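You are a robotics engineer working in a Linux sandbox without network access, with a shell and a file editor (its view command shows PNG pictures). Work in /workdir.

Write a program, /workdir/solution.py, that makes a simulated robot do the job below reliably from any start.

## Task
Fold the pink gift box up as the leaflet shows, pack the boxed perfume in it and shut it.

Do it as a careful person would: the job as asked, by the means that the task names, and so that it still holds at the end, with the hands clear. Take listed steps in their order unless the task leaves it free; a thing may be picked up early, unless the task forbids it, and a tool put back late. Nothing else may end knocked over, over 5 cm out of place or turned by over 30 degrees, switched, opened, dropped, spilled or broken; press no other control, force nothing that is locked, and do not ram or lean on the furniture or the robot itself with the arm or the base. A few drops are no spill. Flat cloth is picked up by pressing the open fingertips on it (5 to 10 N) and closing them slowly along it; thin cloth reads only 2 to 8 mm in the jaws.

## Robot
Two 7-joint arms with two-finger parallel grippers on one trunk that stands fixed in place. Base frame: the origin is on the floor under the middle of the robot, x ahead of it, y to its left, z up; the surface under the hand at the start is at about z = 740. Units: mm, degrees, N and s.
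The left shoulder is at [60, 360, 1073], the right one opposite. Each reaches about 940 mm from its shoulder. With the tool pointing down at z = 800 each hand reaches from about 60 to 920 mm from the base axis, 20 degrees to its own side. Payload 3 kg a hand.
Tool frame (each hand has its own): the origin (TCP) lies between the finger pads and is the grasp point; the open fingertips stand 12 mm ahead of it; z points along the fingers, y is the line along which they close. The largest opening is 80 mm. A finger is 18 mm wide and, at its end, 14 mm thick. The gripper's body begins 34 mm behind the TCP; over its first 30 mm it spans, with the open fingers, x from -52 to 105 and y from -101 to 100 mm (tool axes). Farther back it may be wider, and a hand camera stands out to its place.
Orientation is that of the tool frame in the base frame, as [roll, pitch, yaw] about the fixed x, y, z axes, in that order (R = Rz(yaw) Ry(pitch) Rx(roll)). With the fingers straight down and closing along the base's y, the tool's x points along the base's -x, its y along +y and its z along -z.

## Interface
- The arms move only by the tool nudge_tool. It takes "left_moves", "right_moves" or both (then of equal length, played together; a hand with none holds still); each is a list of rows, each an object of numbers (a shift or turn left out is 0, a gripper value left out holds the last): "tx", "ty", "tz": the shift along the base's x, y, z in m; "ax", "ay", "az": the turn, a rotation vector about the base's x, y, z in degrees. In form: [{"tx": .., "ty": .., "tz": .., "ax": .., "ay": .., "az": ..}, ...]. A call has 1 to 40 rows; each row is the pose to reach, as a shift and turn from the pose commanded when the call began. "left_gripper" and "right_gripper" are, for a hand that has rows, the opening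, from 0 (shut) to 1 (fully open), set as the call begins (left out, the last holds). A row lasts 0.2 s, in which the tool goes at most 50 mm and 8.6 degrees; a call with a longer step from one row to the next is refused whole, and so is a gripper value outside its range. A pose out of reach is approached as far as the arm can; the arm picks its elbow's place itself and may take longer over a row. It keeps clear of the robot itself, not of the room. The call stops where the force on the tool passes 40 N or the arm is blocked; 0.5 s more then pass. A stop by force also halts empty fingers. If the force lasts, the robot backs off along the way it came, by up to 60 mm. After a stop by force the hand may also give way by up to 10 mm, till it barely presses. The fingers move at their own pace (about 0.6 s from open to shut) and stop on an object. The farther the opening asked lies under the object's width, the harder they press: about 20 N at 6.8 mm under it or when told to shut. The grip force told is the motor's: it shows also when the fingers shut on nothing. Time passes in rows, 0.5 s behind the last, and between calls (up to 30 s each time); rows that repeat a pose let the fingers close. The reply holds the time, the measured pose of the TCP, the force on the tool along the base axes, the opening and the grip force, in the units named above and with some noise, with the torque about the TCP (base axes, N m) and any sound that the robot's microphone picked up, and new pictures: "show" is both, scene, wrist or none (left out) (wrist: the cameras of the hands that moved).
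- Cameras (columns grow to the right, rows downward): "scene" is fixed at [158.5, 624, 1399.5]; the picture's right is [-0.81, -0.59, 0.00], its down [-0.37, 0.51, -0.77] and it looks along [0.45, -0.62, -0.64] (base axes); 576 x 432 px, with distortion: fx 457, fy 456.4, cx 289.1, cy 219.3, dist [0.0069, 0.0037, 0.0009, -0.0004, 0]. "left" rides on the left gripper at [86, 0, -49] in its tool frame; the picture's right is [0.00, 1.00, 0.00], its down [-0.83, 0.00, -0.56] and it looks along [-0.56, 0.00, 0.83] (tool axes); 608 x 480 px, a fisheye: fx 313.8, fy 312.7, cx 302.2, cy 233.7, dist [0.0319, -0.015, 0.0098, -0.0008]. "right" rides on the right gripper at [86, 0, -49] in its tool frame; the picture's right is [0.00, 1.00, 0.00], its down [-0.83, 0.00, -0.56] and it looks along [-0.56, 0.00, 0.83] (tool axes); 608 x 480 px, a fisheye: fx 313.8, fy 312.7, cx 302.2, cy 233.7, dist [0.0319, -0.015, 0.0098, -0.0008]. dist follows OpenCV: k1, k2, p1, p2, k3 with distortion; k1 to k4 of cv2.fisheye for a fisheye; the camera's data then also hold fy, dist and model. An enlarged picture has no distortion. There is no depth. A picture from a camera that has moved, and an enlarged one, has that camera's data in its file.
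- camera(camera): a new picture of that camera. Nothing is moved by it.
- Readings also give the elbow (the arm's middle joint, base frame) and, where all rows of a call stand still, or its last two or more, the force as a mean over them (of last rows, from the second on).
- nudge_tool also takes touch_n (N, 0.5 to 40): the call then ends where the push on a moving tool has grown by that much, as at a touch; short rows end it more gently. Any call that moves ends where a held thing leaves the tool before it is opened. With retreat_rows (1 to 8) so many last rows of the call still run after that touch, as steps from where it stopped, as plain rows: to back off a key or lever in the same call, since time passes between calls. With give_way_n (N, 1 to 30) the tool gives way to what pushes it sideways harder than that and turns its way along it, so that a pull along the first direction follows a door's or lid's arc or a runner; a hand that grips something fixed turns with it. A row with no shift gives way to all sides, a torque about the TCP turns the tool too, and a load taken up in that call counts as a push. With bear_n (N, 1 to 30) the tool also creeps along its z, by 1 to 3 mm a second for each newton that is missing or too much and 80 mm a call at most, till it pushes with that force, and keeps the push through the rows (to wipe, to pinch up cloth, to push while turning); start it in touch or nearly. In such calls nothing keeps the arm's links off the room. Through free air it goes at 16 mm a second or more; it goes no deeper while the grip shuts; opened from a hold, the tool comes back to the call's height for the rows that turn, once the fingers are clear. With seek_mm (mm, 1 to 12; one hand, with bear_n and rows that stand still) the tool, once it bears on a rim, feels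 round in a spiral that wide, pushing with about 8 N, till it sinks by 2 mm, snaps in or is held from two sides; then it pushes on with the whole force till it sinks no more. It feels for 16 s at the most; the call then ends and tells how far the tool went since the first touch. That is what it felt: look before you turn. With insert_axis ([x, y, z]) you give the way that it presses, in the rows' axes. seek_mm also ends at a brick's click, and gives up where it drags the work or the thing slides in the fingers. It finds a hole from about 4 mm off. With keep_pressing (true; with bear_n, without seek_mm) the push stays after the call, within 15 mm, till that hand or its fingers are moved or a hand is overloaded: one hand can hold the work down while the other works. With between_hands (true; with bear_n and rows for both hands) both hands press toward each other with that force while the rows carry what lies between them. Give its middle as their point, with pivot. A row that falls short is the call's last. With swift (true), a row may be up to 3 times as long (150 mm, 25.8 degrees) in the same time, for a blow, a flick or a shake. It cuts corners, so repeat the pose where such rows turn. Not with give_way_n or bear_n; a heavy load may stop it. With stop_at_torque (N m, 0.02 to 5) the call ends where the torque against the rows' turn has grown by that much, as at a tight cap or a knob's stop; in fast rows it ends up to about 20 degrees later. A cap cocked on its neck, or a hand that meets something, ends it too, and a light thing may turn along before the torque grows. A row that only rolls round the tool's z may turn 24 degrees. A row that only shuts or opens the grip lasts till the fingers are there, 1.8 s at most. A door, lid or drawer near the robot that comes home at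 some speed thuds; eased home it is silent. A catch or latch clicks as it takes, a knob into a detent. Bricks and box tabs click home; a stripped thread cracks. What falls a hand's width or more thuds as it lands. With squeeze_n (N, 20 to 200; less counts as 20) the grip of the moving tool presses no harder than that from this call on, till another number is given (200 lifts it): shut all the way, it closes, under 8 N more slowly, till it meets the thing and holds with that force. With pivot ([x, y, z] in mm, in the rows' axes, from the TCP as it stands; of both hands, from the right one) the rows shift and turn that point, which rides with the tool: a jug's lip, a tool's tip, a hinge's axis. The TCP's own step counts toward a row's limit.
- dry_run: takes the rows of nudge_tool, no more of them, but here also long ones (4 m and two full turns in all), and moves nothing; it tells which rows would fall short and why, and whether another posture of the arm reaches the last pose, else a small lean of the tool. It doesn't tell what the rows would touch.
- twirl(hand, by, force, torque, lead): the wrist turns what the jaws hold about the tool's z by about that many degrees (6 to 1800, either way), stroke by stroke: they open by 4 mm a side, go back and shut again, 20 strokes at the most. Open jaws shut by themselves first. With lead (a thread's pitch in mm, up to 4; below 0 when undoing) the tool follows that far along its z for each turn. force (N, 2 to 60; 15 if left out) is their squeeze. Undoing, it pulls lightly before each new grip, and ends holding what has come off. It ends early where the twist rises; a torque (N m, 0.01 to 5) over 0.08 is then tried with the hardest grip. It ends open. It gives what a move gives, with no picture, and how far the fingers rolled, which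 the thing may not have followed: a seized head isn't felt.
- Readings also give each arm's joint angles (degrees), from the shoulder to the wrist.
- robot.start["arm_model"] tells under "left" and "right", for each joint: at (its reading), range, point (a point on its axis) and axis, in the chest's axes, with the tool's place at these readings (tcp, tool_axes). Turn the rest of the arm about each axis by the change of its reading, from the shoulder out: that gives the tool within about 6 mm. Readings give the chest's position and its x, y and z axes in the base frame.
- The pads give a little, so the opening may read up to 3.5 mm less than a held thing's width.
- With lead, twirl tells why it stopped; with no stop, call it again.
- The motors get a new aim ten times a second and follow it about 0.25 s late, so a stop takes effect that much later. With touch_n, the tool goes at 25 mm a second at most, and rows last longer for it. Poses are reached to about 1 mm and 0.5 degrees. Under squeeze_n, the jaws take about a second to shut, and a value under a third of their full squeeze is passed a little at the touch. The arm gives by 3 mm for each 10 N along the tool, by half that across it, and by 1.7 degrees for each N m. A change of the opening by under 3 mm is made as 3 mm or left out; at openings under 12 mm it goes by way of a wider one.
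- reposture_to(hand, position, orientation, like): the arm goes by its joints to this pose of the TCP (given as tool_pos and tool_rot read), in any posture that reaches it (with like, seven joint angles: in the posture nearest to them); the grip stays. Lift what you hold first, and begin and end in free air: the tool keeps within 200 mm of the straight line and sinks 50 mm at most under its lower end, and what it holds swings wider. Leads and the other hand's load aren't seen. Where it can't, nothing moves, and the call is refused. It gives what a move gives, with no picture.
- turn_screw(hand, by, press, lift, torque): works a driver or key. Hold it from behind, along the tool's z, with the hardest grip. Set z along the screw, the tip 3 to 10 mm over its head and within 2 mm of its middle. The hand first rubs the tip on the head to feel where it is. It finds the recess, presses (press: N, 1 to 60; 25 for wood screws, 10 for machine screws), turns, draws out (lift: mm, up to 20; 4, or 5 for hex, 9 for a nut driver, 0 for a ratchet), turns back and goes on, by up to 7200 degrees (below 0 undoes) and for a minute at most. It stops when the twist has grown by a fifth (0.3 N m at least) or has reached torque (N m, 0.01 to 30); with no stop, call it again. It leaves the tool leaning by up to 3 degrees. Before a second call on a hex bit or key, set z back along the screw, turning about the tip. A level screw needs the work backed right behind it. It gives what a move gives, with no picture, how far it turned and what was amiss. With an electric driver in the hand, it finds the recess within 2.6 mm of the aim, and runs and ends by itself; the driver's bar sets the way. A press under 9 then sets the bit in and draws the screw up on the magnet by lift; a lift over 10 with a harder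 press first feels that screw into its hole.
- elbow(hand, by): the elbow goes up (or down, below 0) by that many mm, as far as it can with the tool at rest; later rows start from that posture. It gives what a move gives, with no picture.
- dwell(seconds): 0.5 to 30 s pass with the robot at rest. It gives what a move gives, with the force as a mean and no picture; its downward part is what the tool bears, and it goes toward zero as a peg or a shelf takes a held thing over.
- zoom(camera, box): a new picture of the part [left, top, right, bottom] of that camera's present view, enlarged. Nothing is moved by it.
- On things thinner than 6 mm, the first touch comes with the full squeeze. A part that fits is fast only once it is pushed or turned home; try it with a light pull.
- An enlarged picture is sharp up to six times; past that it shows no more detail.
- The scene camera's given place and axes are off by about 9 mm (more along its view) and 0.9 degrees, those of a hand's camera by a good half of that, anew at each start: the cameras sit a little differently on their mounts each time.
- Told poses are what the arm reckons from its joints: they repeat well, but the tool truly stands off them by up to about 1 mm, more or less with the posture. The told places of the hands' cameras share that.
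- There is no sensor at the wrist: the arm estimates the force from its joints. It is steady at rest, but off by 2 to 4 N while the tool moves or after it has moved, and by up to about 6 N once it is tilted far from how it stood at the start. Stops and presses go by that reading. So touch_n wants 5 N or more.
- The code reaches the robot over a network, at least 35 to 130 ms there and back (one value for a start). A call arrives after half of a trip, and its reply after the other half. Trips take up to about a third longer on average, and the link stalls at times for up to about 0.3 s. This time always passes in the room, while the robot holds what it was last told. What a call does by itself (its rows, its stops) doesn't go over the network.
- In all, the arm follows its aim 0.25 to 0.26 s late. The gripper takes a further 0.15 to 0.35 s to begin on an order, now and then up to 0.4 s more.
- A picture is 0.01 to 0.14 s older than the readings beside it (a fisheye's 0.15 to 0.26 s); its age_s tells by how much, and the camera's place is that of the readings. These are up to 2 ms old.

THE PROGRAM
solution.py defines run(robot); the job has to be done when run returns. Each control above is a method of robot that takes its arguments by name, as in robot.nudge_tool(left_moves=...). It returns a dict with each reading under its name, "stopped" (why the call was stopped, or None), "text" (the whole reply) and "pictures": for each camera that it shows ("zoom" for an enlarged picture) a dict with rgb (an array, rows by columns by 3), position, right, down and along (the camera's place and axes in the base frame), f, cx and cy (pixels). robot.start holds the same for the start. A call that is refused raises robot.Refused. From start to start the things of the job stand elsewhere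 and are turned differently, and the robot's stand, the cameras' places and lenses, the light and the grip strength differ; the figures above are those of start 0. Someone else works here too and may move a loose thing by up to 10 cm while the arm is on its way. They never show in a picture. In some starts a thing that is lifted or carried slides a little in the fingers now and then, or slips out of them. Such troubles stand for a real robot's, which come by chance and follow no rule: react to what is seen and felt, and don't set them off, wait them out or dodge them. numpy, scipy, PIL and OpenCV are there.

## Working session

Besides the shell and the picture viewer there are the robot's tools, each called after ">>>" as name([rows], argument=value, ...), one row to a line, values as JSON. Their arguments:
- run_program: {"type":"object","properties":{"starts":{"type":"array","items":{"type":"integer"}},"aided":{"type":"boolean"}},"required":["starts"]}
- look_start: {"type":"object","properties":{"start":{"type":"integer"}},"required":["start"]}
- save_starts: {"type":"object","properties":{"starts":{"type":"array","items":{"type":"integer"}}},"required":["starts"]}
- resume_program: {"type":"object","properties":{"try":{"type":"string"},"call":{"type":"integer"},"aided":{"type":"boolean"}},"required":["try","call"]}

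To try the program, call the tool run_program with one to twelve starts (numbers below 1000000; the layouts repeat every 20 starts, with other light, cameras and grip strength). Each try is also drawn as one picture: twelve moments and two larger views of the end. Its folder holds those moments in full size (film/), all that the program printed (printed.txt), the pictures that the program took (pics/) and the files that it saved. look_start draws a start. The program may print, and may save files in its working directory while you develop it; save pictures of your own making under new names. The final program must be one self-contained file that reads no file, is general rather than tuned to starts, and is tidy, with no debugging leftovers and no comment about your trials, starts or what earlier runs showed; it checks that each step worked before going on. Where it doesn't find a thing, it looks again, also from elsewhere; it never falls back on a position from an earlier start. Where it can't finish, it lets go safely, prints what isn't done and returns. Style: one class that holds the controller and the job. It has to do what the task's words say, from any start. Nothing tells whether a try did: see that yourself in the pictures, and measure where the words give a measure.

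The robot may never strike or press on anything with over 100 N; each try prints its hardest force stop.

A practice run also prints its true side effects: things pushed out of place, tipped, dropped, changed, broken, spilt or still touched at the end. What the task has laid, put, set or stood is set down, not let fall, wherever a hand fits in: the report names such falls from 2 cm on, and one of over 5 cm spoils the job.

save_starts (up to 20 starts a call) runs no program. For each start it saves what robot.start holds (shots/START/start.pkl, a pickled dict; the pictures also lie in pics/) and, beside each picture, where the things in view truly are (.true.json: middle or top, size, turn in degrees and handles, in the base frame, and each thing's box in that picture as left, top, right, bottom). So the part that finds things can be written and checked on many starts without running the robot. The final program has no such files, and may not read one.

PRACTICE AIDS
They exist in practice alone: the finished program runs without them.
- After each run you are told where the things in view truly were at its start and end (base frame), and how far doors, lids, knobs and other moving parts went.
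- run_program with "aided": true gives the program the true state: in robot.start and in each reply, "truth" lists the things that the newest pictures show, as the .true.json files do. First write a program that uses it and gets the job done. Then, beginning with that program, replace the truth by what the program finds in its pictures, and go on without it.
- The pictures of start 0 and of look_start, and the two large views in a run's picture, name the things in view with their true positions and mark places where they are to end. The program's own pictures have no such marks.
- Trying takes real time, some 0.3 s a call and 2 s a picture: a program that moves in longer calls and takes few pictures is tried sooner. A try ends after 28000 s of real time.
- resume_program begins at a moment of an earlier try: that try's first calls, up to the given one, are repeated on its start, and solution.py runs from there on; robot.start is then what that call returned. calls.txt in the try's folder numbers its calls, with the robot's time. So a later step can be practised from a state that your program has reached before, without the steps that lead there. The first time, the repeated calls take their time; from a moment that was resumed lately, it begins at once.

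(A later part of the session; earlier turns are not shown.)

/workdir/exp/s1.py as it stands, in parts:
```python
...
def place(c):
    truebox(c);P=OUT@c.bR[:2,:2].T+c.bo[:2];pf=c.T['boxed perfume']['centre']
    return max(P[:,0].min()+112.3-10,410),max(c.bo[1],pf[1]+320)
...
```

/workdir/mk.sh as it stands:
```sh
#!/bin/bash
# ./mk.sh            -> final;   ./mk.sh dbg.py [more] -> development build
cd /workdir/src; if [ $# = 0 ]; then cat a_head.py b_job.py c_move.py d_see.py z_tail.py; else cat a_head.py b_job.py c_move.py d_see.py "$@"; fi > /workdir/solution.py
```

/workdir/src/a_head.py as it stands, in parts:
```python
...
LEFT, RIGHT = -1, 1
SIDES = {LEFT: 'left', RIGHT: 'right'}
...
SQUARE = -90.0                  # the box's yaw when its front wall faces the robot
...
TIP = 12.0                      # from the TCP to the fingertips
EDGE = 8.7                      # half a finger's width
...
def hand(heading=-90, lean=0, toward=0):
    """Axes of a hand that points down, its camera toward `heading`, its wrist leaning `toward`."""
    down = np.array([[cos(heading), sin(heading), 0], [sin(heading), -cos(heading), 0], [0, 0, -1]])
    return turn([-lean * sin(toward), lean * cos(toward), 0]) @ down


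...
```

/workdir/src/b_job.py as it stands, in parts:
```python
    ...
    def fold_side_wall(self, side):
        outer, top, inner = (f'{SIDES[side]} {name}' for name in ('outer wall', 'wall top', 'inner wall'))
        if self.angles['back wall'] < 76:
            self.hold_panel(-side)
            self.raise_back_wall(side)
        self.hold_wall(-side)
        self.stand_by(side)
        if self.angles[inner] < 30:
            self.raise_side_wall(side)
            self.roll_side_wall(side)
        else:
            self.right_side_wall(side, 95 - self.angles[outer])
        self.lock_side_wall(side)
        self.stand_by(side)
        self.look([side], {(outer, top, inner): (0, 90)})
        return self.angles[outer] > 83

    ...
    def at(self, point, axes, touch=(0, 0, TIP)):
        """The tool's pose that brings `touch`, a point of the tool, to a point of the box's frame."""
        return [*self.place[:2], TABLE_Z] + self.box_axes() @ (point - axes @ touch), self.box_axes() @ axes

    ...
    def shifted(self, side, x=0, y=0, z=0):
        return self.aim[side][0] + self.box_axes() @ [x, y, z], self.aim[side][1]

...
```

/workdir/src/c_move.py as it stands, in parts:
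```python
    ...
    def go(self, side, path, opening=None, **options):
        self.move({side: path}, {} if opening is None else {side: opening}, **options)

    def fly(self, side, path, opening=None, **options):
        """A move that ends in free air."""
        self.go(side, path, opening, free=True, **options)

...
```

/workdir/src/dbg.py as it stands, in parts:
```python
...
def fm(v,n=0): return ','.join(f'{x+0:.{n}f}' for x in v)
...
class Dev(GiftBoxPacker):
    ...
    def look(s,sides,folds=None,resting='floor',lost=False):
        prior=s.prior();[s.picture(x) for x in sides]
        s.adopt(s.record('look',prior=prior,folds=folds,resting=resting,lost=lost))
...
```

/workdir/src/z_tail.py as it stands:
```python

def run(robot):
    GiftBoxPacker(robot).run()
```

```bash
cd /workdir && grep -h "lock_side_wall:40[0-8]\|lock_side_wall:399" runs/041_start[19]/log.txt | sed 's/ [lr][fb]e=[0-9]*//g; s/lock_side_wall//' | cut -c1-150; sed -n '/## fold_wing(-1/,/## pack/p' runs/041_start9/log.txt | sed 's/ [lr][ti]=[0-9]*//g'| grep -v "stand_by" | cut -c1-150
```

```text
[170] :399 t=322 L F=0,1,14 R p=83,-1,33 o=17 F=-4,-2,-3 | B=80 rt=62 ri=109 | d=0,-0,-0
[171] :400 t=324 L F=-1,1,14 R p=85,0,32 o=9 F=0,0,-1 | B=81 rt=61 ri=118 | d=0,0,-0
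[172] :401 t=326 L F=-2,1,13 R p=85,1,30 o=9 F=3,-2,10 | B=81 rt=61 ri=118 | d=0,0,-0
[173] :402 t=328 L F=-1,1,16 R p=85,1,30 o=9 F=6,-4,20 bear=20 | B=82 rt=65 ri=114 | d=0,0,-0
[174] :399 t=328 L F=-2,0,16 R p=85,1,30 o=9 F=3,-0,12 | B=82 rt=65 ri=114 | d=0,0,-0
[175] :400 t=330 L F=-1,1,16 R p=85,1,30 o=9 F=3,0,12 | B=82 rt=66 ri=114 | d=0,0,-0
[176] :401 t=331 L F=-2,1,16 R p=85,1,30 o=9 F=7,-3,27 | B=82 rt=66 ri=114 | d=0,0,-0
[177] :402 t=333 L F=-2,1,16 R p=85,1,30 o=9 F=7,-3,27 bear=27 | B=82 rt=66 ri=114 | d=0,0,-0
[178] :399 t=334 L F=-2,1,16 R p=85,1,30 o=9 F=3,1,19 | B=82 rt=66 ri=114 | d=0,0,-0
[179] :400 t=336 L F=-1,1,14 R p=85,1,30 o=9 F=1,-3,0 | B=82 rt=66 ri=114 | d=0,-0,0
[180] :401 t=337 L F=-1,2,16 R p=85,1,29 o=10 F=8,-3,32 | B=82 rt=72 ri=107 | d=0,-0,0
[181] :402 t=339 L F=-1,2,16 R p=85,1,28 o=10 F=7,-2,29 bear=29 | B=83 rt=79 ri=100 | d=-0,0,0
[182] :399 t=340 L F=-2,0,16 R p=85,1,28 o=9 F=3,3,14 HEARD click, click | B=83 rt=80 ri=100 | d=0,-0,0
[183] :400 t=342 L F=-1,1,16 R p=85,1,28 o=9 F=2,3,15 | B=88 rt=80 ri=100 | d=-0,0,0
[184] :401 t=343 L F=-1,2,16 R p=85,1,28 o=9 F=6,1,32 | B=88 rt=80 ri=100 | d=-0,-0,-0
[185] :402 t=345 L F=-1,2,16 R p=85,1,28 o=9 F=6,1,30 bear=29 | B=88 rt=80 ri=100 | d=-0,-0,-0
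[186] :405 t=347 L F=-0,1,14 R p=85,0,28 o=13 F=-0,-0,1 | B=88 rt=79 ri=100 | d=0,-0,0
[187] :406 t=349 L F=-0,2,16 R p=83,1,27 o=14 F=3,-5,25 bear=25 | B=88 | d=0,-0,0
[188] :407 t=352 L F=0,1,14 R p=83,2,27 o=24 F=1,-2,3 | B=88 rt=88 ri=92 | d=0,-0,0
[189] :408 t=353 L F=-1,1,14 R p=144,-19,146 o=24 F=-1,-1,-0 | B=88 rt=88 ri=92 | d=0,0,-0
[216] :399 t=394 L p=-85,1,33 o=17 F=1,1,-1 R F=2,-2,14 | B=88 lt=70 rt=88 li=109 ri=92 | d=0,1,-0
[217] :400 t=396 L p=-86,0,33 o=9 F=-2,1,0 R F=3,0,15 | B=88 lt=74 rt=88 li=106 ri=92 | d=0,1,-0
[218] :401 t=397 L p=-86,0,29 o=9 F=-2,0,5 R F=2,1,14 HEARD click, click | lt=81 rt=88 li=99 ri=92 | d=0,1,-0
[219] :402 t=399 L p=-85,1,27 o=10 F=-5,-2,22 R F=3,1,14 bear=20 | rt=88 ri=92 | d=0,1,-0
[220] :405 t=401 L p=-85,1,27 o=13 F=0,-0,1 R F=3,0,15 | rt=88 ri=92 | d=0,1,-0
[221] :406 t=403 L p=-84,1,27 o=13 F=-3,-6,24 R F=2,1,15 bear=25 | rt=88 ri=92 | d=0,1,-0
[222] :407 t=406 L p=-84,1,27 o=24 F=-0,0,-0 R F=3,-0,15 | rt=88 ri=92 | d=-0,1,-0
[223] :408 t=408 L p=-145,-20,147 o=24 F=1,0,0 R F=4,0,15 | rt=88 ri=92 | d=-0,1,-0
[184] :399 t=330 L F=-2,-0,16 R p=83,-0,33 o=16 F=-3,-2,3 | B=80 rt=67 ri=105 | d=-1,-0,-0
[185] :400 t=332 L F=-1,0,16 R p=85,-0,33 o=9 F=-1,-5,5 | B=81 rt=67 ri=113 | d=-0,-0,-0
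[186] :401 t=333 L F=-2,0,16 R p=85,0,32 o=9 F=3,-4,15 | B=82 rt=66 ri=114 | d=-0,-0,-0
[187] :402 t=336 L F=-1,0,16 R p=85,1,29 o=9 F=4,-3,18 bear=20 | B=82 rt=67 ri=113 | d=-0,-0,-0
[188] :399 t=336 L F=-1,-0,16 R p=85,1,29 o=9 F=-0,2,8 | B=82 rt=67 ri=113 | d=-0,-0,-0
[189] :400 t=338 L F=-1,-0,16 R p=85,1,29 o=9 F=1,-1,8 | B=82 rt=67 ri=113 | d=-0,-0,-0
[190] :401 t=340 L F=-1,1,15 R p=85,1,29 o=9 F=5,-5,24 | B=82 rt=67 ri=113 | d=-0,-0,-0
[191] :402 t=342 L F=-1,1,15 R p=85,1,29 o=9 F=6,-5,27 bear=27 | B=82 rt=68 ri=112 | d=-0,-0,-0
[192] :399 t=343 L F=-2,0,16 R p=85,1,29 o=9 F=2,-1,17 | B=82 rt=69 ri=111 | d=-0,-0,-0
[193] :400 t=345 L F=-1,-0,16 R p=85,1,29 o=9 F=-0,-0,2 | B=82 rt=69 ri=111 | d=-0,-0,-0
[194] :401 t=346 L F=-1,1,15 R p=85,1,28 o=10 F=5,-2,29 | B=82 rt=74 ri=106 | d=-0,-0,-0
[195] :402 t=348 L F=-1,0,15 R p=85,1,28 o=10 F=5,-3,30 bear=29 HEARD click, click | B=85 rt=80 ri=100 | d=-0,-0,-0
[196] :405 t=350 L F=-1,2,16 R p=85,1,28 o=14 F=1,-0,2 | B=88 rt=80 ri=99 | d=-1,1,-0
[197] :406 t=352 L F=-1,3,15 R p=83,1,26 o=14 F=8,-7,25 bear=25 | B=88 | d=-1,1,-0
[198] :407 t=354 L F=-1,2,15 R p=83,2,27 o=24 F=2,-2,6 | B=88 rt=88 | d=-1,1,-0
[199] :408 t=356 L F=-2,1,15 R p=146,-19,146 o=24 F=1,-0,1 | B=88 rt=88 | d=-1,1,-0
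[226] :399 t=397 L p=-83,-1,34 o=19 F=9,-1,0 R F=-3,3,15 | B=88 lt=84 rt=88 li=83 | d=-2,0,0
[227] :400 t=398 L p=-87,-0,33 o=10 F=-2,-1,2 R F=-3,2,15 | B=88 lt=76 rt=88 li=104 | d=-1,0,-0
[228] :401 t=400 L p=-86,0,29 o=10 F=-2,2,5 R F=-3,3,15 HEARD click, click | lt=81 rt=88 li=99 | d=-1,0,-0
[229] :402 t=402 L p=-86,1,27 o=10 F=-6,-4,21 R F=-3,3,15 bear=20 | rt=88 | d=-1,0,-0
[230] :405 t=404 L p=-86,1,27 o=12 F=0,-0,-0 R F=-1,-1,16 | rt=88 | d=-1,-0,-0
[231] :406 t=406 L p=-85,1,27 o=12 F=-3,-5,24 R F=-2,1,15 bear=25 | rt=88 | d=-1,0,-0
[232] :407 t=408 L p=-85,2,27 o=24 F=0,-2,4 R F=-2,0,16 | rt=88 | d=-1,-0,-0
[233] :408 t=409 L p=-147,-19,148 o=24 F=1,-0,-0 R F=-1,0,15 | rt=88 | d=-1,-0,-0
## fold_wing(-1,) 0
[237] swing:786 t=417 L p=-250,-20,302 o=80 F=1,3,0 R p=53,-53,44 o=3 F=-1,-1,16 q=-62,13,44,127,60,90,43 asked=-65,13,48,128,60,89,43 | | d=0,0,0
[239] fold_wing:425 t=420 L p=-133,100,112 o=40 F=1,2,1 R F=-2,-0,16 | | d=0,0,-0
[240] fold_wing:426 t=424 L p=-78,45,113 o=40 F=-1,3,-0 R F=-0,-0,16 | lw=118 | d=1,1,-1 tilt=1
[241] fold_wing:426 t=425 L p=-71,48,113 o=40 F=-2,3,1 R F=-0,-0,16 | lw=128 | d=1,1,-1
[242] fold_wing:428 t=426 L p=-64,44,113 o=18 F=-1,4,2 R F=0,-0,16 | LID=3 lw=151 | d=1,1,-0
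[243] fold_wing:428 t=428 L p=-64,51,113 o=14 F=0,1,-1 R F=-0,-0,15 | lw=158 | d=1,1,-0
[244] fold_wing:429 t=433 L p=-64,51,113 o=11 F=0,1,-1 R p=54,-53,44 o=3 F=0,-0,16 | lw=162 | d=1,1,-0
[245] fold_wing:430 t=435 L p=-138,36,113 o=40 F=2,3,1 R F=1,-0,15 | lw=93 | d=1,1,-0
   q l -57,30,41,124,54,77,39 sw=20 r -34,76,65,121,-88,37,-4 sw=67 place 549,72,-93
## fold_wing(1,) 0
[248] hold_rim:573 t=438 L p=-94,-8,81 o=59 F=0,2,1 R F=-1,-0,15 | lw=93 | d=0,-0,-0
[249] hold_rim:575 t=440 L p=-93,-8,72 o=59 F=1,3,12 R F=-0,0,15 | lw=93 | d=0,-0,-0
[250] hold_rim:576 t=441 L p=-92,-8,71 o=59 F=3,2,19 R F=-0,0,15 bear=20 | lw=94 | d=0,-0,-0
[251] release:587 t=443 L F=3,2,19 R p=54,-54,38 o=30 F=1,1,3 | lw=94 | d=0,-0,-0
[252] release:588 t=445 L F=2,3,20 R p=114,-104,128 o=30 F=0,1,0 | lw=95 | d=-0,-0,-0
[256] swing:786 t=452 L p=-91,-8,71 o=59 F=2,2,21 R p=250,-20,302 o=80 F=-1,3,4 q=-94,13,96,141,78,68,43 asked=-96,10,98,141,79,70,42 | lw=95 | d=-0,-
[258] fold_wing:425 t=455 L F=3,2,19 R p=132,97,113 o=40 F=-0,3,5 | lw=95 | d=-1,0,-0
[259] fold_wing:426 t=460 L F=-1,1,21 R p=78,43,112 o=40 F=2,4,3 | LID=3 lw=98 rw=113 | d=-1,-0,-0 tilt=2
[260] fold_wing:426 t=460 L F=-0,1,21 R p=71,47,111 o=40 F=3,2,4 | lw=97 rw=126 | d=-1,-0,-0 tilt=1
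[261] fold_wing:428 t=462 L F=0,2,21 R p=64,42,112 o=27 F=2,3,6 | lw=96 rw=135 | d=-1,0,0 tilt=1
[262] fold_wing:428 t=463 L F=0,2,21 R p=64,50,112 o=12 F=-1,2,4 | lw=96 rw=161 | d=-1,-0,-0 tilt=1
[263] fold_wing:429 t=468 L p=-92,-7,71 o=59 F=0,2,20 R p=64,51,112 o=12 F=-1,3,4 | lw=96 rw=161 | d=-1,-0,-0 tilt=1
[264] fold_wing:430 t=470 L F=2,3,20 R p=139,36,111 o=40 F=-3,4,3 | lw=95 rw=92 | d=-1,-0,-0
   q l -40,50,42,124,62,54,26 sw=33 r -63,34,66,137,68,52,35 sw=31 place 548,73,-93
## fold_flap 0
[268] swing:786 t=476 L p=-91,-8,71 o=59 F=3,1,19 R p=250,-20,302 o=80 F=2,-0,3 q=-79,30,107,131,-32,63,-15 asked=-80,29,108,131,-31,63,-16 | lw=95 rw
[270] fold_flap:443 t=479 L F=2,1,21 R p=200,20,282 o=80 F=2,-1,2 | lw=95 rw=92 | d=0,0,0
[271] fold_flap:446 t=481 L F=3,1,21 R p=0,51,207 o=40 F=2,1,2 | lw=95 rw=92 | d=0,0,0
[272] fold_flap:447 t=483 L F=2,1,20 R p=-0,52,206 o=3 F=2,0,2 | lw=95 rw=92 | d=0,0,0
[273] fold_flap:448 t=486 L F=2,1,20 R p=0,137,88 o=3 F=1,2,4 | LID=-92 TUCK=127 lw=93 rw=92 | d=-0,0,0
[274] fold_flap:449 t=492 L p=-91,-8,71 o=59 F=2,1,20 R p=0,136,88 o=3 F=1,2,4 | LID=-93 TUCK=127 lw=93 rw=92 | d=-0,-0,-0
[275] fold_flap:450 t=493 L F=2,2,19 R p=0,125,153 o=3 F=-1,1,1 | LID=-59 TUCK=84 lw=93 rw=92 | d=-0,-0,-0
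[276] fold_flap:451 t=495 L F=2,1,20 R p=-0,126,153 o=36 F=1,1,2 | LID=-55 TUCK=74 lw=93 rw=92 | d=-0,-0,-0
[277] fold_flap:452 t=496 L F=2,2,19 R p=1,111,228 o=36 F=4,1,2 | LID=-55 TUCK=74 lw=93 rw=92 | d=-0,-0,-0
   q l -40,50,42,124,62,54,27 sw=33 r -57,45,91,128,-51,65,1 sw=46 place 548,73,-93
## pack_perfume 0
```

```bash
cd /workdir && grep -B1 "STOP" runs/041_start6/log.txt | cut -c1-140; cat > src/x1.py <<'E'

def run(robot):
    c=Dev(robot);c.stepname='x';c.look(SIDES);c.look(SIDES)
    c.fly(LEFT,[(np.array([470,430,1000.]),c.aim[LEFT][1])])
    sg=1
    for name,op,lean,tow,z,v,opt in (('shut10',0,0,0,0,5,{}),('shut4',0,0,0,1.8,5,{}),('shut20',0,0,0,-3,5,{}),('open10',80,0,0,0,5,{}),('open4',80,0,0,1.8,5,{}),('fast10',0,0,0,0,17,{}),('edge',0,25,-90,0,5,{}),('edge',0,25,-90,0,5,{}),('bear6',0,0,0,1.5,5,dict(bear_n=6))):
        R=hand(-90+(SQUARE-c.place[2]),lean,tow+(SQUARE-c.place[2]));t=(EDGE*(lean>0),0,TIP)
        c.fly(RIGHT,[c.at([0,40,30],R,t)]*2,op);c.look([RIGHT]);p0=c.place.copy()
        c.go(RIGHT,[c.at([0,40,h],R,t) for h in (15,8,4,z,z,z)]);f0=c.reading['right_wrist_force']
        p,a=c.aim[RIGHT];F=[]
        try:
            c.go(RIGHT,[(p+[0,-50*sg,0],a)],step=v,**opt);F=c.reading['right_wrist_force']
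        except InterruptedError as e: print(str(e)[:80])
        c.fly(RIGHT,[c.shifted(RIGHT,z=10),c.shifted(RIGHT,z=35)],check=False);c.look([RIGHT])
        print(name,sg,fm(c.place-p0),'F',fm(f0),'->',fm(F));sg=-sg
E
./mk.sh dbg.py x1.py
```

```text
[78] press:524 t=110 R p=0,30,15 o=80 F=4,-3,14 bear=14 |  | d=-0,0,-0
[79] drag:537 t=113 R p=1,34,15 o=80 F=0,-0,2 STOP stopped in row 8 (right hand):  at 40 N  |  | d=0,-0,-0
--
[90] press:524 t=127 R p=0,30,15 o=80 F=3,-3,13 bear=14 |  | d=-0,0,-0
[91] drag:537 t=129 R p=1,33,15 o=80 F=1,-1,2 STOP stopped in row 8 (right hand):  at 40 N  |  | d=0,0,-0
```

>>> run_program(starts=[9,24], aided=true)

```text
start 9: the program ran to its end; ended at 63 s after 59 calls; force stops 1, the hardest at 40 N; side effects: none; picture: runs/042_start9/film.png
truly, at the start (base frame, mm): pink gift box middle [587.0, 192.0, 741.0], turned -88.0 degrees; boxed perfume middle [520.0, -167.0, 756.0], turned 61.0 degrees; pink gift box inside top [591.0, 192.0, 743.0], turned -88.0 degrees; pink gift box left inner wall middle [579.0, 374.0, 741.0], turned to 0.0 degrees (shut 90.0, open 0.0); pink gift box left wall top middle [581.0, 342.0, 741.0], turned to 0.0 degrees (shut 90.0, open 0.0); pink gift box left outer wall middle [582.0, 309.0, 741.0], turned to -0.0 degrees (shut 90.0, open 0.0); pink gift box left back ear middle [664.0, 304.0, 741.0], turned to 0.0 degrees (shut 90.0, open 0.0); pink gift box left front ear middle [501.0, 297.0, 741.0], turned to -0.0 degrees (shut 90.0, open 0.0); pink gift box right inner wall middle [595.0, 11.0, 741.0], turned to 0.0 degrees (shut 90.0, open 0.0); pink gift box left lid wing middle [748.0, 297.0, 741.0], turned to 0.0 degrees (shut 90.0, open 0.0); pink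 gift box right wall top middle [594.0, 42.0, 741.0], turned to 0.0 degrees (shut 90.0, open 0.0); pink gift box back wall middle [670.0, 196.0, 741.0], turned to -0.0 degrees (shut 90.0, open 0.0); pink gift box front wall middle [505.0, 189.0, 741.0], turned to 0.0 degrees (shut 90.0, open 0.0); pink gift box right outer wall middle [592.0, 75.0, 741.0], turned to -0.0 degrees (shut 90.0, open 0.0); pink gift box right front ear middle [510.0, 80.0, 741.0], turned to -0.0 degrees (shut 90.0, open 0.0); pink gift box lid middle [752.0, 199.0, 741.0], turned to -0.0 degrees (shut 90.0, open 0.0)
truly, at the end (base frame, mm): pink gift box middle [593.0, 102.0, 741.0], turned -83.0 degrees; boxed perfume middle [520.0, -167.0, 756.0], turned 61.0 degrees; pink gift box inside top [597.0, 102.0, 743.0], turned -83.0 degrees; pink gift box back wall middle [676.0, 112.0, 741.0], turned to -0.0 degrees (shut 90.0, open 0.0); pink gift box right back ear middle [687.0, 4.0, 742.0], turned to 0.0 degrees (shut 90.0, open 0.0); pink gift box right outer wall middle [607.0, -15.0, 742.0], turned to 0.0 degrees (shut 90.0, open 0.0); pink gift box front wall middle [511.0, 92.0, 742.0], turned to 0.0 degrees (shut 90.0, open 0.0); pink gift box lid middle [757.0, 122.0, 742.0], turned to 0.0 degrees (shut 90.0, open 0.0); pink gift box left back ear middle [661.0, 220.0, 742.0], turned to 0.0 degrees (shut 90.0, open 0.0); pink gift box left outer wall middle [579.0, 219.0, 742.0], turned to 0.0 degrees (shut 90.0, open 0.0); pink gift box right wall top middle [611.0, -47.0, 742.0], turned to 0.0 degrees (shut 90.0, open 0.0); pink gift box right front ear middle [525.0, -16.0, 742.0], turned to 0.0 degrees (shut 90.0, open 0.0); pink gift box right lid wing middle [769.0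, 24.0, 742.0], turned to 0.0 degrees (shut 90.0, open 0.0); pink gift box left wall top middle [575.0, 251.0, 742.0], turned to 0.0 degrees (shut 90.0, open 0.0); pink gift box left lid wing middle [745.0, 219.0, 742.0], turned to 0.0 degrees (shut 90.0, open 0.0); pink gift box left front ear middle [499.0, 200.0, 742.0], turned to 0.0 degrees (shut 90.0, open 0.0)
truly, parts that move: pink gift box left inner wall turns from 90 (shut) to 0 (open) degrees: 0 at the start, 0 to 0 on the way, 0 at the end; pink gift box left wall top turns from 90 (shut) to 0 (open) degrees: 0 at the start, 0 to 0 on the way, 0 at the end; pink gift box left outer wall turns from 90 (shut) to 0 (open) degrees: -0 at the start, -0 to -0 on the way, 0 at the end; pink gift box left back ear turns from 90 (shut) to 0 (open) degrees: 0 at the start, 0 to 0 on the way, 0 at the end; pink gift box left front ear turns from 90 (shut) to 0 (open) degrees: -0 at the start, -0 to -0 on the way, 0 at the end; pink gift box right inner wall turns from 90 (shut) to 0 (open) degrees: 0 at the start, 0 to 0 on the way, 0 at the end; pink gift box left lid wing turns from 90 (shut) to 0 (open) degrees: 0 at the start, 0 to 0 on the way, 0 at the end; pink gift box right wall top turns from 90 (shut) to 0 (open) degrees: 0 at the start, 0 to 0 on the way, 0 at the end
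shut10 1 1,-43,1 F -3,-1,6 -> -1,1,6
shut4 -1 -0,22,-0 F -1,-1,5 -> 0,-3,6
shut20 1 1,-44,0 F -3,-3,15 -> -2,2,11
open10 -1 1,21,-0 F -3,-2,7 -> -1,-3,9
open4 1 1,-22,0 F -1,-0,5 -> 0,2,3
stopped in row 3 (right hand): the force on the tool passed its limit at 40 N (t
fast10 -1 1,11,-0 F -1,-3,7 -> 
edge 1 0,-32,1 F -1,-4,7 -> -1,0,9
edge -1 1,36,-1 F -1,-4,7 -> -0,-7,9
bear6 1 0,-39,2 F -1,-1,6 -> -3,-2,10

start 24: the program ran to its end; ended at 66 s after 59 calls; force stops 0; side effects: none; picture: runs/042_start24/film.png
truly, at the start (base frame, mm): pink gift box middle [485.0, 164.0, 741.0], turned -67.0 degrees; boxed perfume middle [530.0, -226.0, 756.0], turned -30.0 degrees; pink gift box inside top [488.0, 166.0, 743.0], turned -67.0 degrees; pink gift box left back ear middle [517.0, 296.0, 741.0], turned to 0.0 degrees (shut 90.0, open 0.0); pink gift box left outer wall middle [438.0, 272.0, 741.0], turned to -0.0 degrees (shut 90.0, open 0.0); pink gift box left wall top middle [425.0, 302.0, 741.0], turned to 0.0 degrees (shut 90.0, open 0.0); pink gift box left inner wall middle [413.0, 331.0, 741.0], turned to 0.0 degrees (shut 90.0, open 0.0); pink gift box left lid wing middle [597.0, 319.0, 741.0], turned to 0.0 degrees (shut 90.0, open 0.0); pink gift box back wall middle [561.0, 197.0, 741.0], turned to -0.0 degrees (shut 90.0, open 0.0); pink gift box lid middle [636.0, 229.0, 741.0], turned to -0.0 degrees (shut 90.0, open 0.0); pink gift box left front ear middle [367.0, 232.0, 741.0], turned to -0.0 degrees (shut 90.0, open 0.0); pink gift box front wall middle [409.0, 131.0, 741.0], turned to 0.0 degrees (shut 90.0, open 0.0); pink gift box tuck flap middle [707.0, 260.0, 741.0], turned to -0.0 degrees (shut 90.0, open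 0.0); pink gift box right back ear middle [603.0, 97.0, 741.0], turned to 0.0 degrees (shut 90.0, open 0.0); pink gift box right lid wing middle [675.0, 139.0, 741.0], turned to 0.0 degrees (shut 90.0, open 0.0); pink gift box right outer wall middle [531.0, 56.0, 741.0], turned to -0.0 degrees (shut 90.0, open 0.0)
truly, at the end (base frame, mm): pink gift box middle [494.0, 107.0, 742.0], turned -65.0 degrees; boxed perfume middle [530.0, -226.0, 756.0], turned -30.0 degrees; pink gift box inside top [497.0, 109.0, 743.0], turned -65.0 degrees; pink gift box back wall middle [569.0, 142.0, 742.0], turned to 0.0 degrees (shut 90.0, open 0.0); pink gift box right back ear middle [613.0, 43.0, 742.0], turned to 0.0 degrees (shut 90.0, open 0.0); pink gift box right outer wall middle [543.0, 0.0, 742.0], turned to 0.0 degrees (shut 90.0, open 0.0); pink gift box front wall middle [419.0, 72.0, 742.0], turned to 0.0 degrees (shut 90.0, open 0.0); pink gift box left back ear middle [522.0, 240.0, 742.0], turned to 0.0 degrees (shut 90.0, open 0.0); pink gift box lid middle [643.0, 176.0, 742.0], turned to -0.0 degrees (shut 90.0, open 0.0); pink gift box left outer wall middle [444.0, 213.0, 742.0], turned to 0.0 degrees (shut 90.0, open 0.0); pink gift box right wall top middle [557.0, -29.0, 742.0], turned to 0.0 degrees (shut 90.0, open 0.0); pink gift box right front ear middle [465.0, -26.0, 742.0], turned to 0.0 degrees (shut 90.0, open 0.0); pink gift box right lid wing middle [685.0, 88.0, 742.0], turned to 0.0 degrees (shut 90.0, open 0.0); pink gift box left wall top middle [430.0, 243.0, 742.0], turned to -0.0 degrees (shut 90.0, open 0.0); pink gift box left front ear middle [374.0, 171.0, 742.0], turned to 0.0 degrees (shut 90.0, open 0.0); pink gift box left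 lid wing middle [602.0, 266.0, 742.0], turned to 0.0 degrees (shut 90.0, open 0.0)
truly, parts that move: pink gift box left back ear turns from 90 (shut) to 0 (open) degrees: 0 at the start, 0 to 0 on the way, 0 at the end; pink gift box left outer wall turns from 90 (shut) to 0 (open) degrees: -0 at the start, -0 to -0 on the way, 0 at the end; pink gift box left wall top turns from 90 (shut) to 0 (open) degrees: 0 at the start, 0 to 0 on the way, -0 at the end; pink gift box left inner wall turns from 90 (shut) to 0 (open) degrees: 0 at the start, 0 to 0 on the way, 0 at the end; pink gift box left lid wing turns from 90 (shut) to 0 (open) degrees: 0 at the start, 0 to 0 on the way, 0 at the end; pink gift box back wall turns from 90 (shut) to 0 (open) degrees: -0 at the start, -0 to -0 on the way, 0 at the end; pink gift box lid turns from 90 (shut) to 0 (open) degrees: -0 at the start, -0 to -0 on the way, -0 at the end; pink gift box left front ear turns from 90 (shut) to 0 (open) degrees: -0 at the start, -0 to -0 on the way, 0 at the end
shut10 1 1,-44,1 F -1,-0,5 -> 2,3,3
shut4 -1 1,36,-1 F -2,-1,4 -> 0,-2,6
shut20 1 0,-44,1 F -4,-2,12 -> -2,4,8
open10 -1 1,24,-0 F -2,-2,7 -> 2,-2,7
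open4 1 2,-25,1 F -1,-1,4 -> -1,3,4
fast10 -1 0,42,-1 F -0,-0,5 -> 1,-3,9
edge 1 0,-43,1 F -1,-2,5 -> 1,2,6
edge -1 2,39,-1 F -1,-3,8 -> 0,-4,8
bear6 1 1,-42,1 F -2,-0,3 -> -1,3,5
```

```bash
cd /workdir && ls -la . src tools sim && cat mk.sh && wc -l src/* && cat src/a_head.py
```

```text
.:
total 104
drwxr-xr-x 11 agent agent  4096 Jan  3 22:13 .
drwxr-xr-x 22 root  root   4096 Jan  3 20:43 ..
drwxr-xr-x  2 agent agent  4096 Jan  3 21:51 exp
-rwxr-xr-x  1 agent agent   257 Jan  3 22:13 mk.sh
-rwxr-xr-x  1 agent agent   108 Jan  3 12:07 p.sh
drwxr-xr-x  2 agent agent  4096 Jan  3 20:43 pics
drwxr-xr-x 57 agent agent  4096 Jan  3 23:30 runs
drwxr-xr-x 22 agent agent  4096 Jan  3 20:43 shots
drwxr-xr-x  2 agent agent  4096 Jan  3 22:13 sim
-rw-r--r--  1 agent agent 50784 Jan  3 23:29 solution.py
drwxr-xr-x  2 agent agent  4096 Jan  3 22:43 src
drwxr-xr-x  3 agent agent  4096 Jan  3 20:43 start0
drwxr-xr-x  2 agent agent  4096 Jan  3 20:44 tools
drwxr-xr-x  2 agent agent  4096 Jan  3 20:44 view

sim:
total 40
drwxr-xr-x  2 agent agent  4096 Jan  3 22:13 .
drwxr-xr-x 11 agent agent  4096 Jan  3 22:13 ..
-rw-r--r--  1 agent agent   866 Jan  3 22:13 full.py
-rw-r--r--  1 agent agent   186 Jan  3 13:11 go.py
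-rw-r--r--  1 agent agent 16179 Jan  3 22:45 mock.py
-rw-r--r--  1 agent agent  7001 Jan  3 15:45 model.py

src:
total 76
drwxr-xr-x  2 agent agent  4096 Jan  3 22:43 .
drwxr-xr-x 11 agent agent  4096 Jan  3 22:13 ..
-rw-r--r--  1 agent agent  4141 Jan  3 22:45 a_head.py
-rw-r--r--  1 agent agent 30530 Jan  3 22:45 b_job.py
-rw-r--r--  1 agent agent  7461 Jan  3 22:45 c_move.py
-rw-r--r--  1 agent agent  1385 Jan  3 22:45 d_see.py
-rw-r--r--  1 agent agent  6217 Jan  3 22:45 dbg.py
-rw-r--r--  1 agent agent  1050 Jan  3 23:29 x1.py
-rw-r--r--  1 agent agent    48 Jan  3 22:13 z_tail.py

tools:
total 36
drwxr-xr-x  2 agent agent 4096 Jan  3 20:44 .
drwxr-xr-x 11 agent agent 4096 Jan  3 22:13 ..
-rw-r--r--  1 agent agent 1614 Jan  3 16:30 comfort.py
-rw-r--r--  1 agent agent 1488 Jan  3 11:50 geom_fit.py
-rw-r--r--  1 agent agent  806 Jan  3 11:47 mont.py
-rw-r--r--  1 agent agent 1384 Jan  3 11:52 ortho.py
-rw-r--r--  1 agent agent  709 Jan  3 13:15 plan_all.py
-rw-r--r--  1 agent agent 1332 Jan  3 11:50 poses.json
-rw-r--r--  1 agent agent 1059 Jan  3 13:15 room.py
#!/bin/bash
# ./mk.sh            -> final;   ./mk.sh dbg.py [more] -> development build
cd /workdir/src; if [ $# = 0 ]; then cat a_head.py b_job.py c_move.py d_see.py z_tail.py; else cat a_head.py b_job.py c_move.py d_see.py "$@"; fi > /workdir/solution.py
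  101 src/a_head.py
  589 src/b_job.py
  133 src/c_move.py
   29 src/d_see.py
   83 src/dbg.py
   15 src/x1.py
    3 src/z_tail.py
  953 total
"""Folds the pink gift box, packs the boxed perfume in it and shuts it.

Lengths are in mm and angles in degrees. The work is planned in the box's frame: its origin is on
the table under the middle of the box's floor, x runs along the front wall to the right, y runs
toward the lid and z up. A side is -1 (left) or 1 (right), for a hand as for a part of the box.
"""
from functools import partial

import cv2
import numpy as np
from scipy.spatial.transform import Rotation

LEFT, RIGHT = -1, 1
SIDES = {LEFT: 'left', RIGHT: 'right'}
TABLE_Z = 740.0
SQUARE = -90.0                  # the box's yaw when its front wall faces the robot
WORK_PLACE = (500.0, 70.0)      # where both arms get round the box best
TRIES = 3

TIP = 12.0                      # from the TCP to the fingertips
EDGE = 8.7                      # half a finger's width
BACK = 13.5                     # from a finger's pad to its back

CARD = 3.0
FLOOR_Y = 54.0                  # creases of the front and back wall
WALL_X = 88.3                   # creases of the outer side walls
RIM = 59.4                      # height of the creases on top of the walls
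LID = 104.7
PERFUME = (105.0, 45.0, 32.0)

EAR = [(85, 57), (131, 57), (135, 61), (135, 94), (110, 107.5), (85, 109.5)]
WING = [(77, 114.5), (87, 116), (97, 122), (107, 133), (116, 146), (124, 160), (124, 194), (77, 210)]
FLAP = [(72, 216.6), (72, 247), (70, 256), (63, 264), (52, 268)]

# Each panel of the flat blank: the panel it hangs on, a point and the axis of its crease, its outline.
PANELS = {
    'floor': (None, (0, 0), (0, 0), [(-88.3, -54), (88.3, -54), (88.3, 54), (-88.3, 54)]),
    'front wall': ('floor', (0, -54), (-1, 0), [(-85, -112.3), (85, -112.3), (85, -54), (-85, -54)]),
    'back wall': ('floor', (0, 54), (1, 0), [(-85, 54), (85, 54), (85, 111.9), (-85, 111.9)]),
    'lid': ('back wall', (0, 111.9), (1, 0), [(-77, 111.9), (77, 111.9), (77, 216.6), (-77, 216.6)]),
    'tuck flap': ('lid', (0, 216.6), (1, 0), FLAP + [(-x, y) for x, y in FLAP[::-1]]),
    **{f'{word} {name}': (parent.format(word), (side * crease, 0), (0, -side),
                          [(side * x, y) for x, y in outline[::side]])
       for side, word in SIDES.items() for name, parent, crease, outline in (
           ('front ear', 'front wall', 85, [(x, -y) for x, y in EAR[::-1]]),
           ('back ear', 'back wall', 85, EAR),
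           ('outer wall', 'floor', 88.3, [(88.3, -55), (146.3, -55), (146.3, 55), (88.3, 55)]),
           ('wall top', '{} outer wall', 146.3, [(146.3, -51), (153, -51), (153, 51), (146.3, 51)]),
           ('inner wall', '{} wall top', 153, [(153, -51), (209, -48), (209, 48), (153, 51)]),
           ('lid wing', 'lid', 77, WING))},
}


def sin(angle):
    return np.sin(np.radians(angle))


def cos(angle):
    return np.cos(np.radians(angle))


def unit(vector):
    return np.asarray(vector, float) / np.linalg.norm(vector, axis=-1, keepdims=True)


def turn(vector):
    """The matrix of a rotation vector."""
    return Rotation.from_rotvec(vector, degrees=True).as_matrix()


def turn_between(start, end):
    return Rotation.from_matrix(end @ start.T).as_rotvec(degrees=True)


def hand(heading=-90, lean=0, toward=0):
    """Axes of a hand that points down, its camera toward `heading`, its wrist leaning `toward`."""
    down = np.array([[cos(heading), sin(heading), 0], [sin(heading), -cos(heading), 0], [0, 0, -1]])
    return turn([-lean * sin(toward), lean * cos(toward), 0]) @ down


def outward(side):
    """The heading that leads away from the box on that side."""
    return 90 * side - 90


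class GiftBoxPacker:
    """A step raises InterruptedError where it has to be broken off; it is then tried again."""

    def __init__(self, robot):
        self.robot = robot
        self.reading = robot.start
        self.aim = {side: self.measured(side) for side in SIDES}
        self.holds = {}
        self.clicks = 0
        self.place = np.array([*WORK_PLACE, SQUARE])
        self.angles = dict.fromkeys(PANELS, 0.0)
        self.mounts = {side: np.zeros(6) for side in SIDES}
        self.perfume = None
        self.bench = None
        self.parking = None
```

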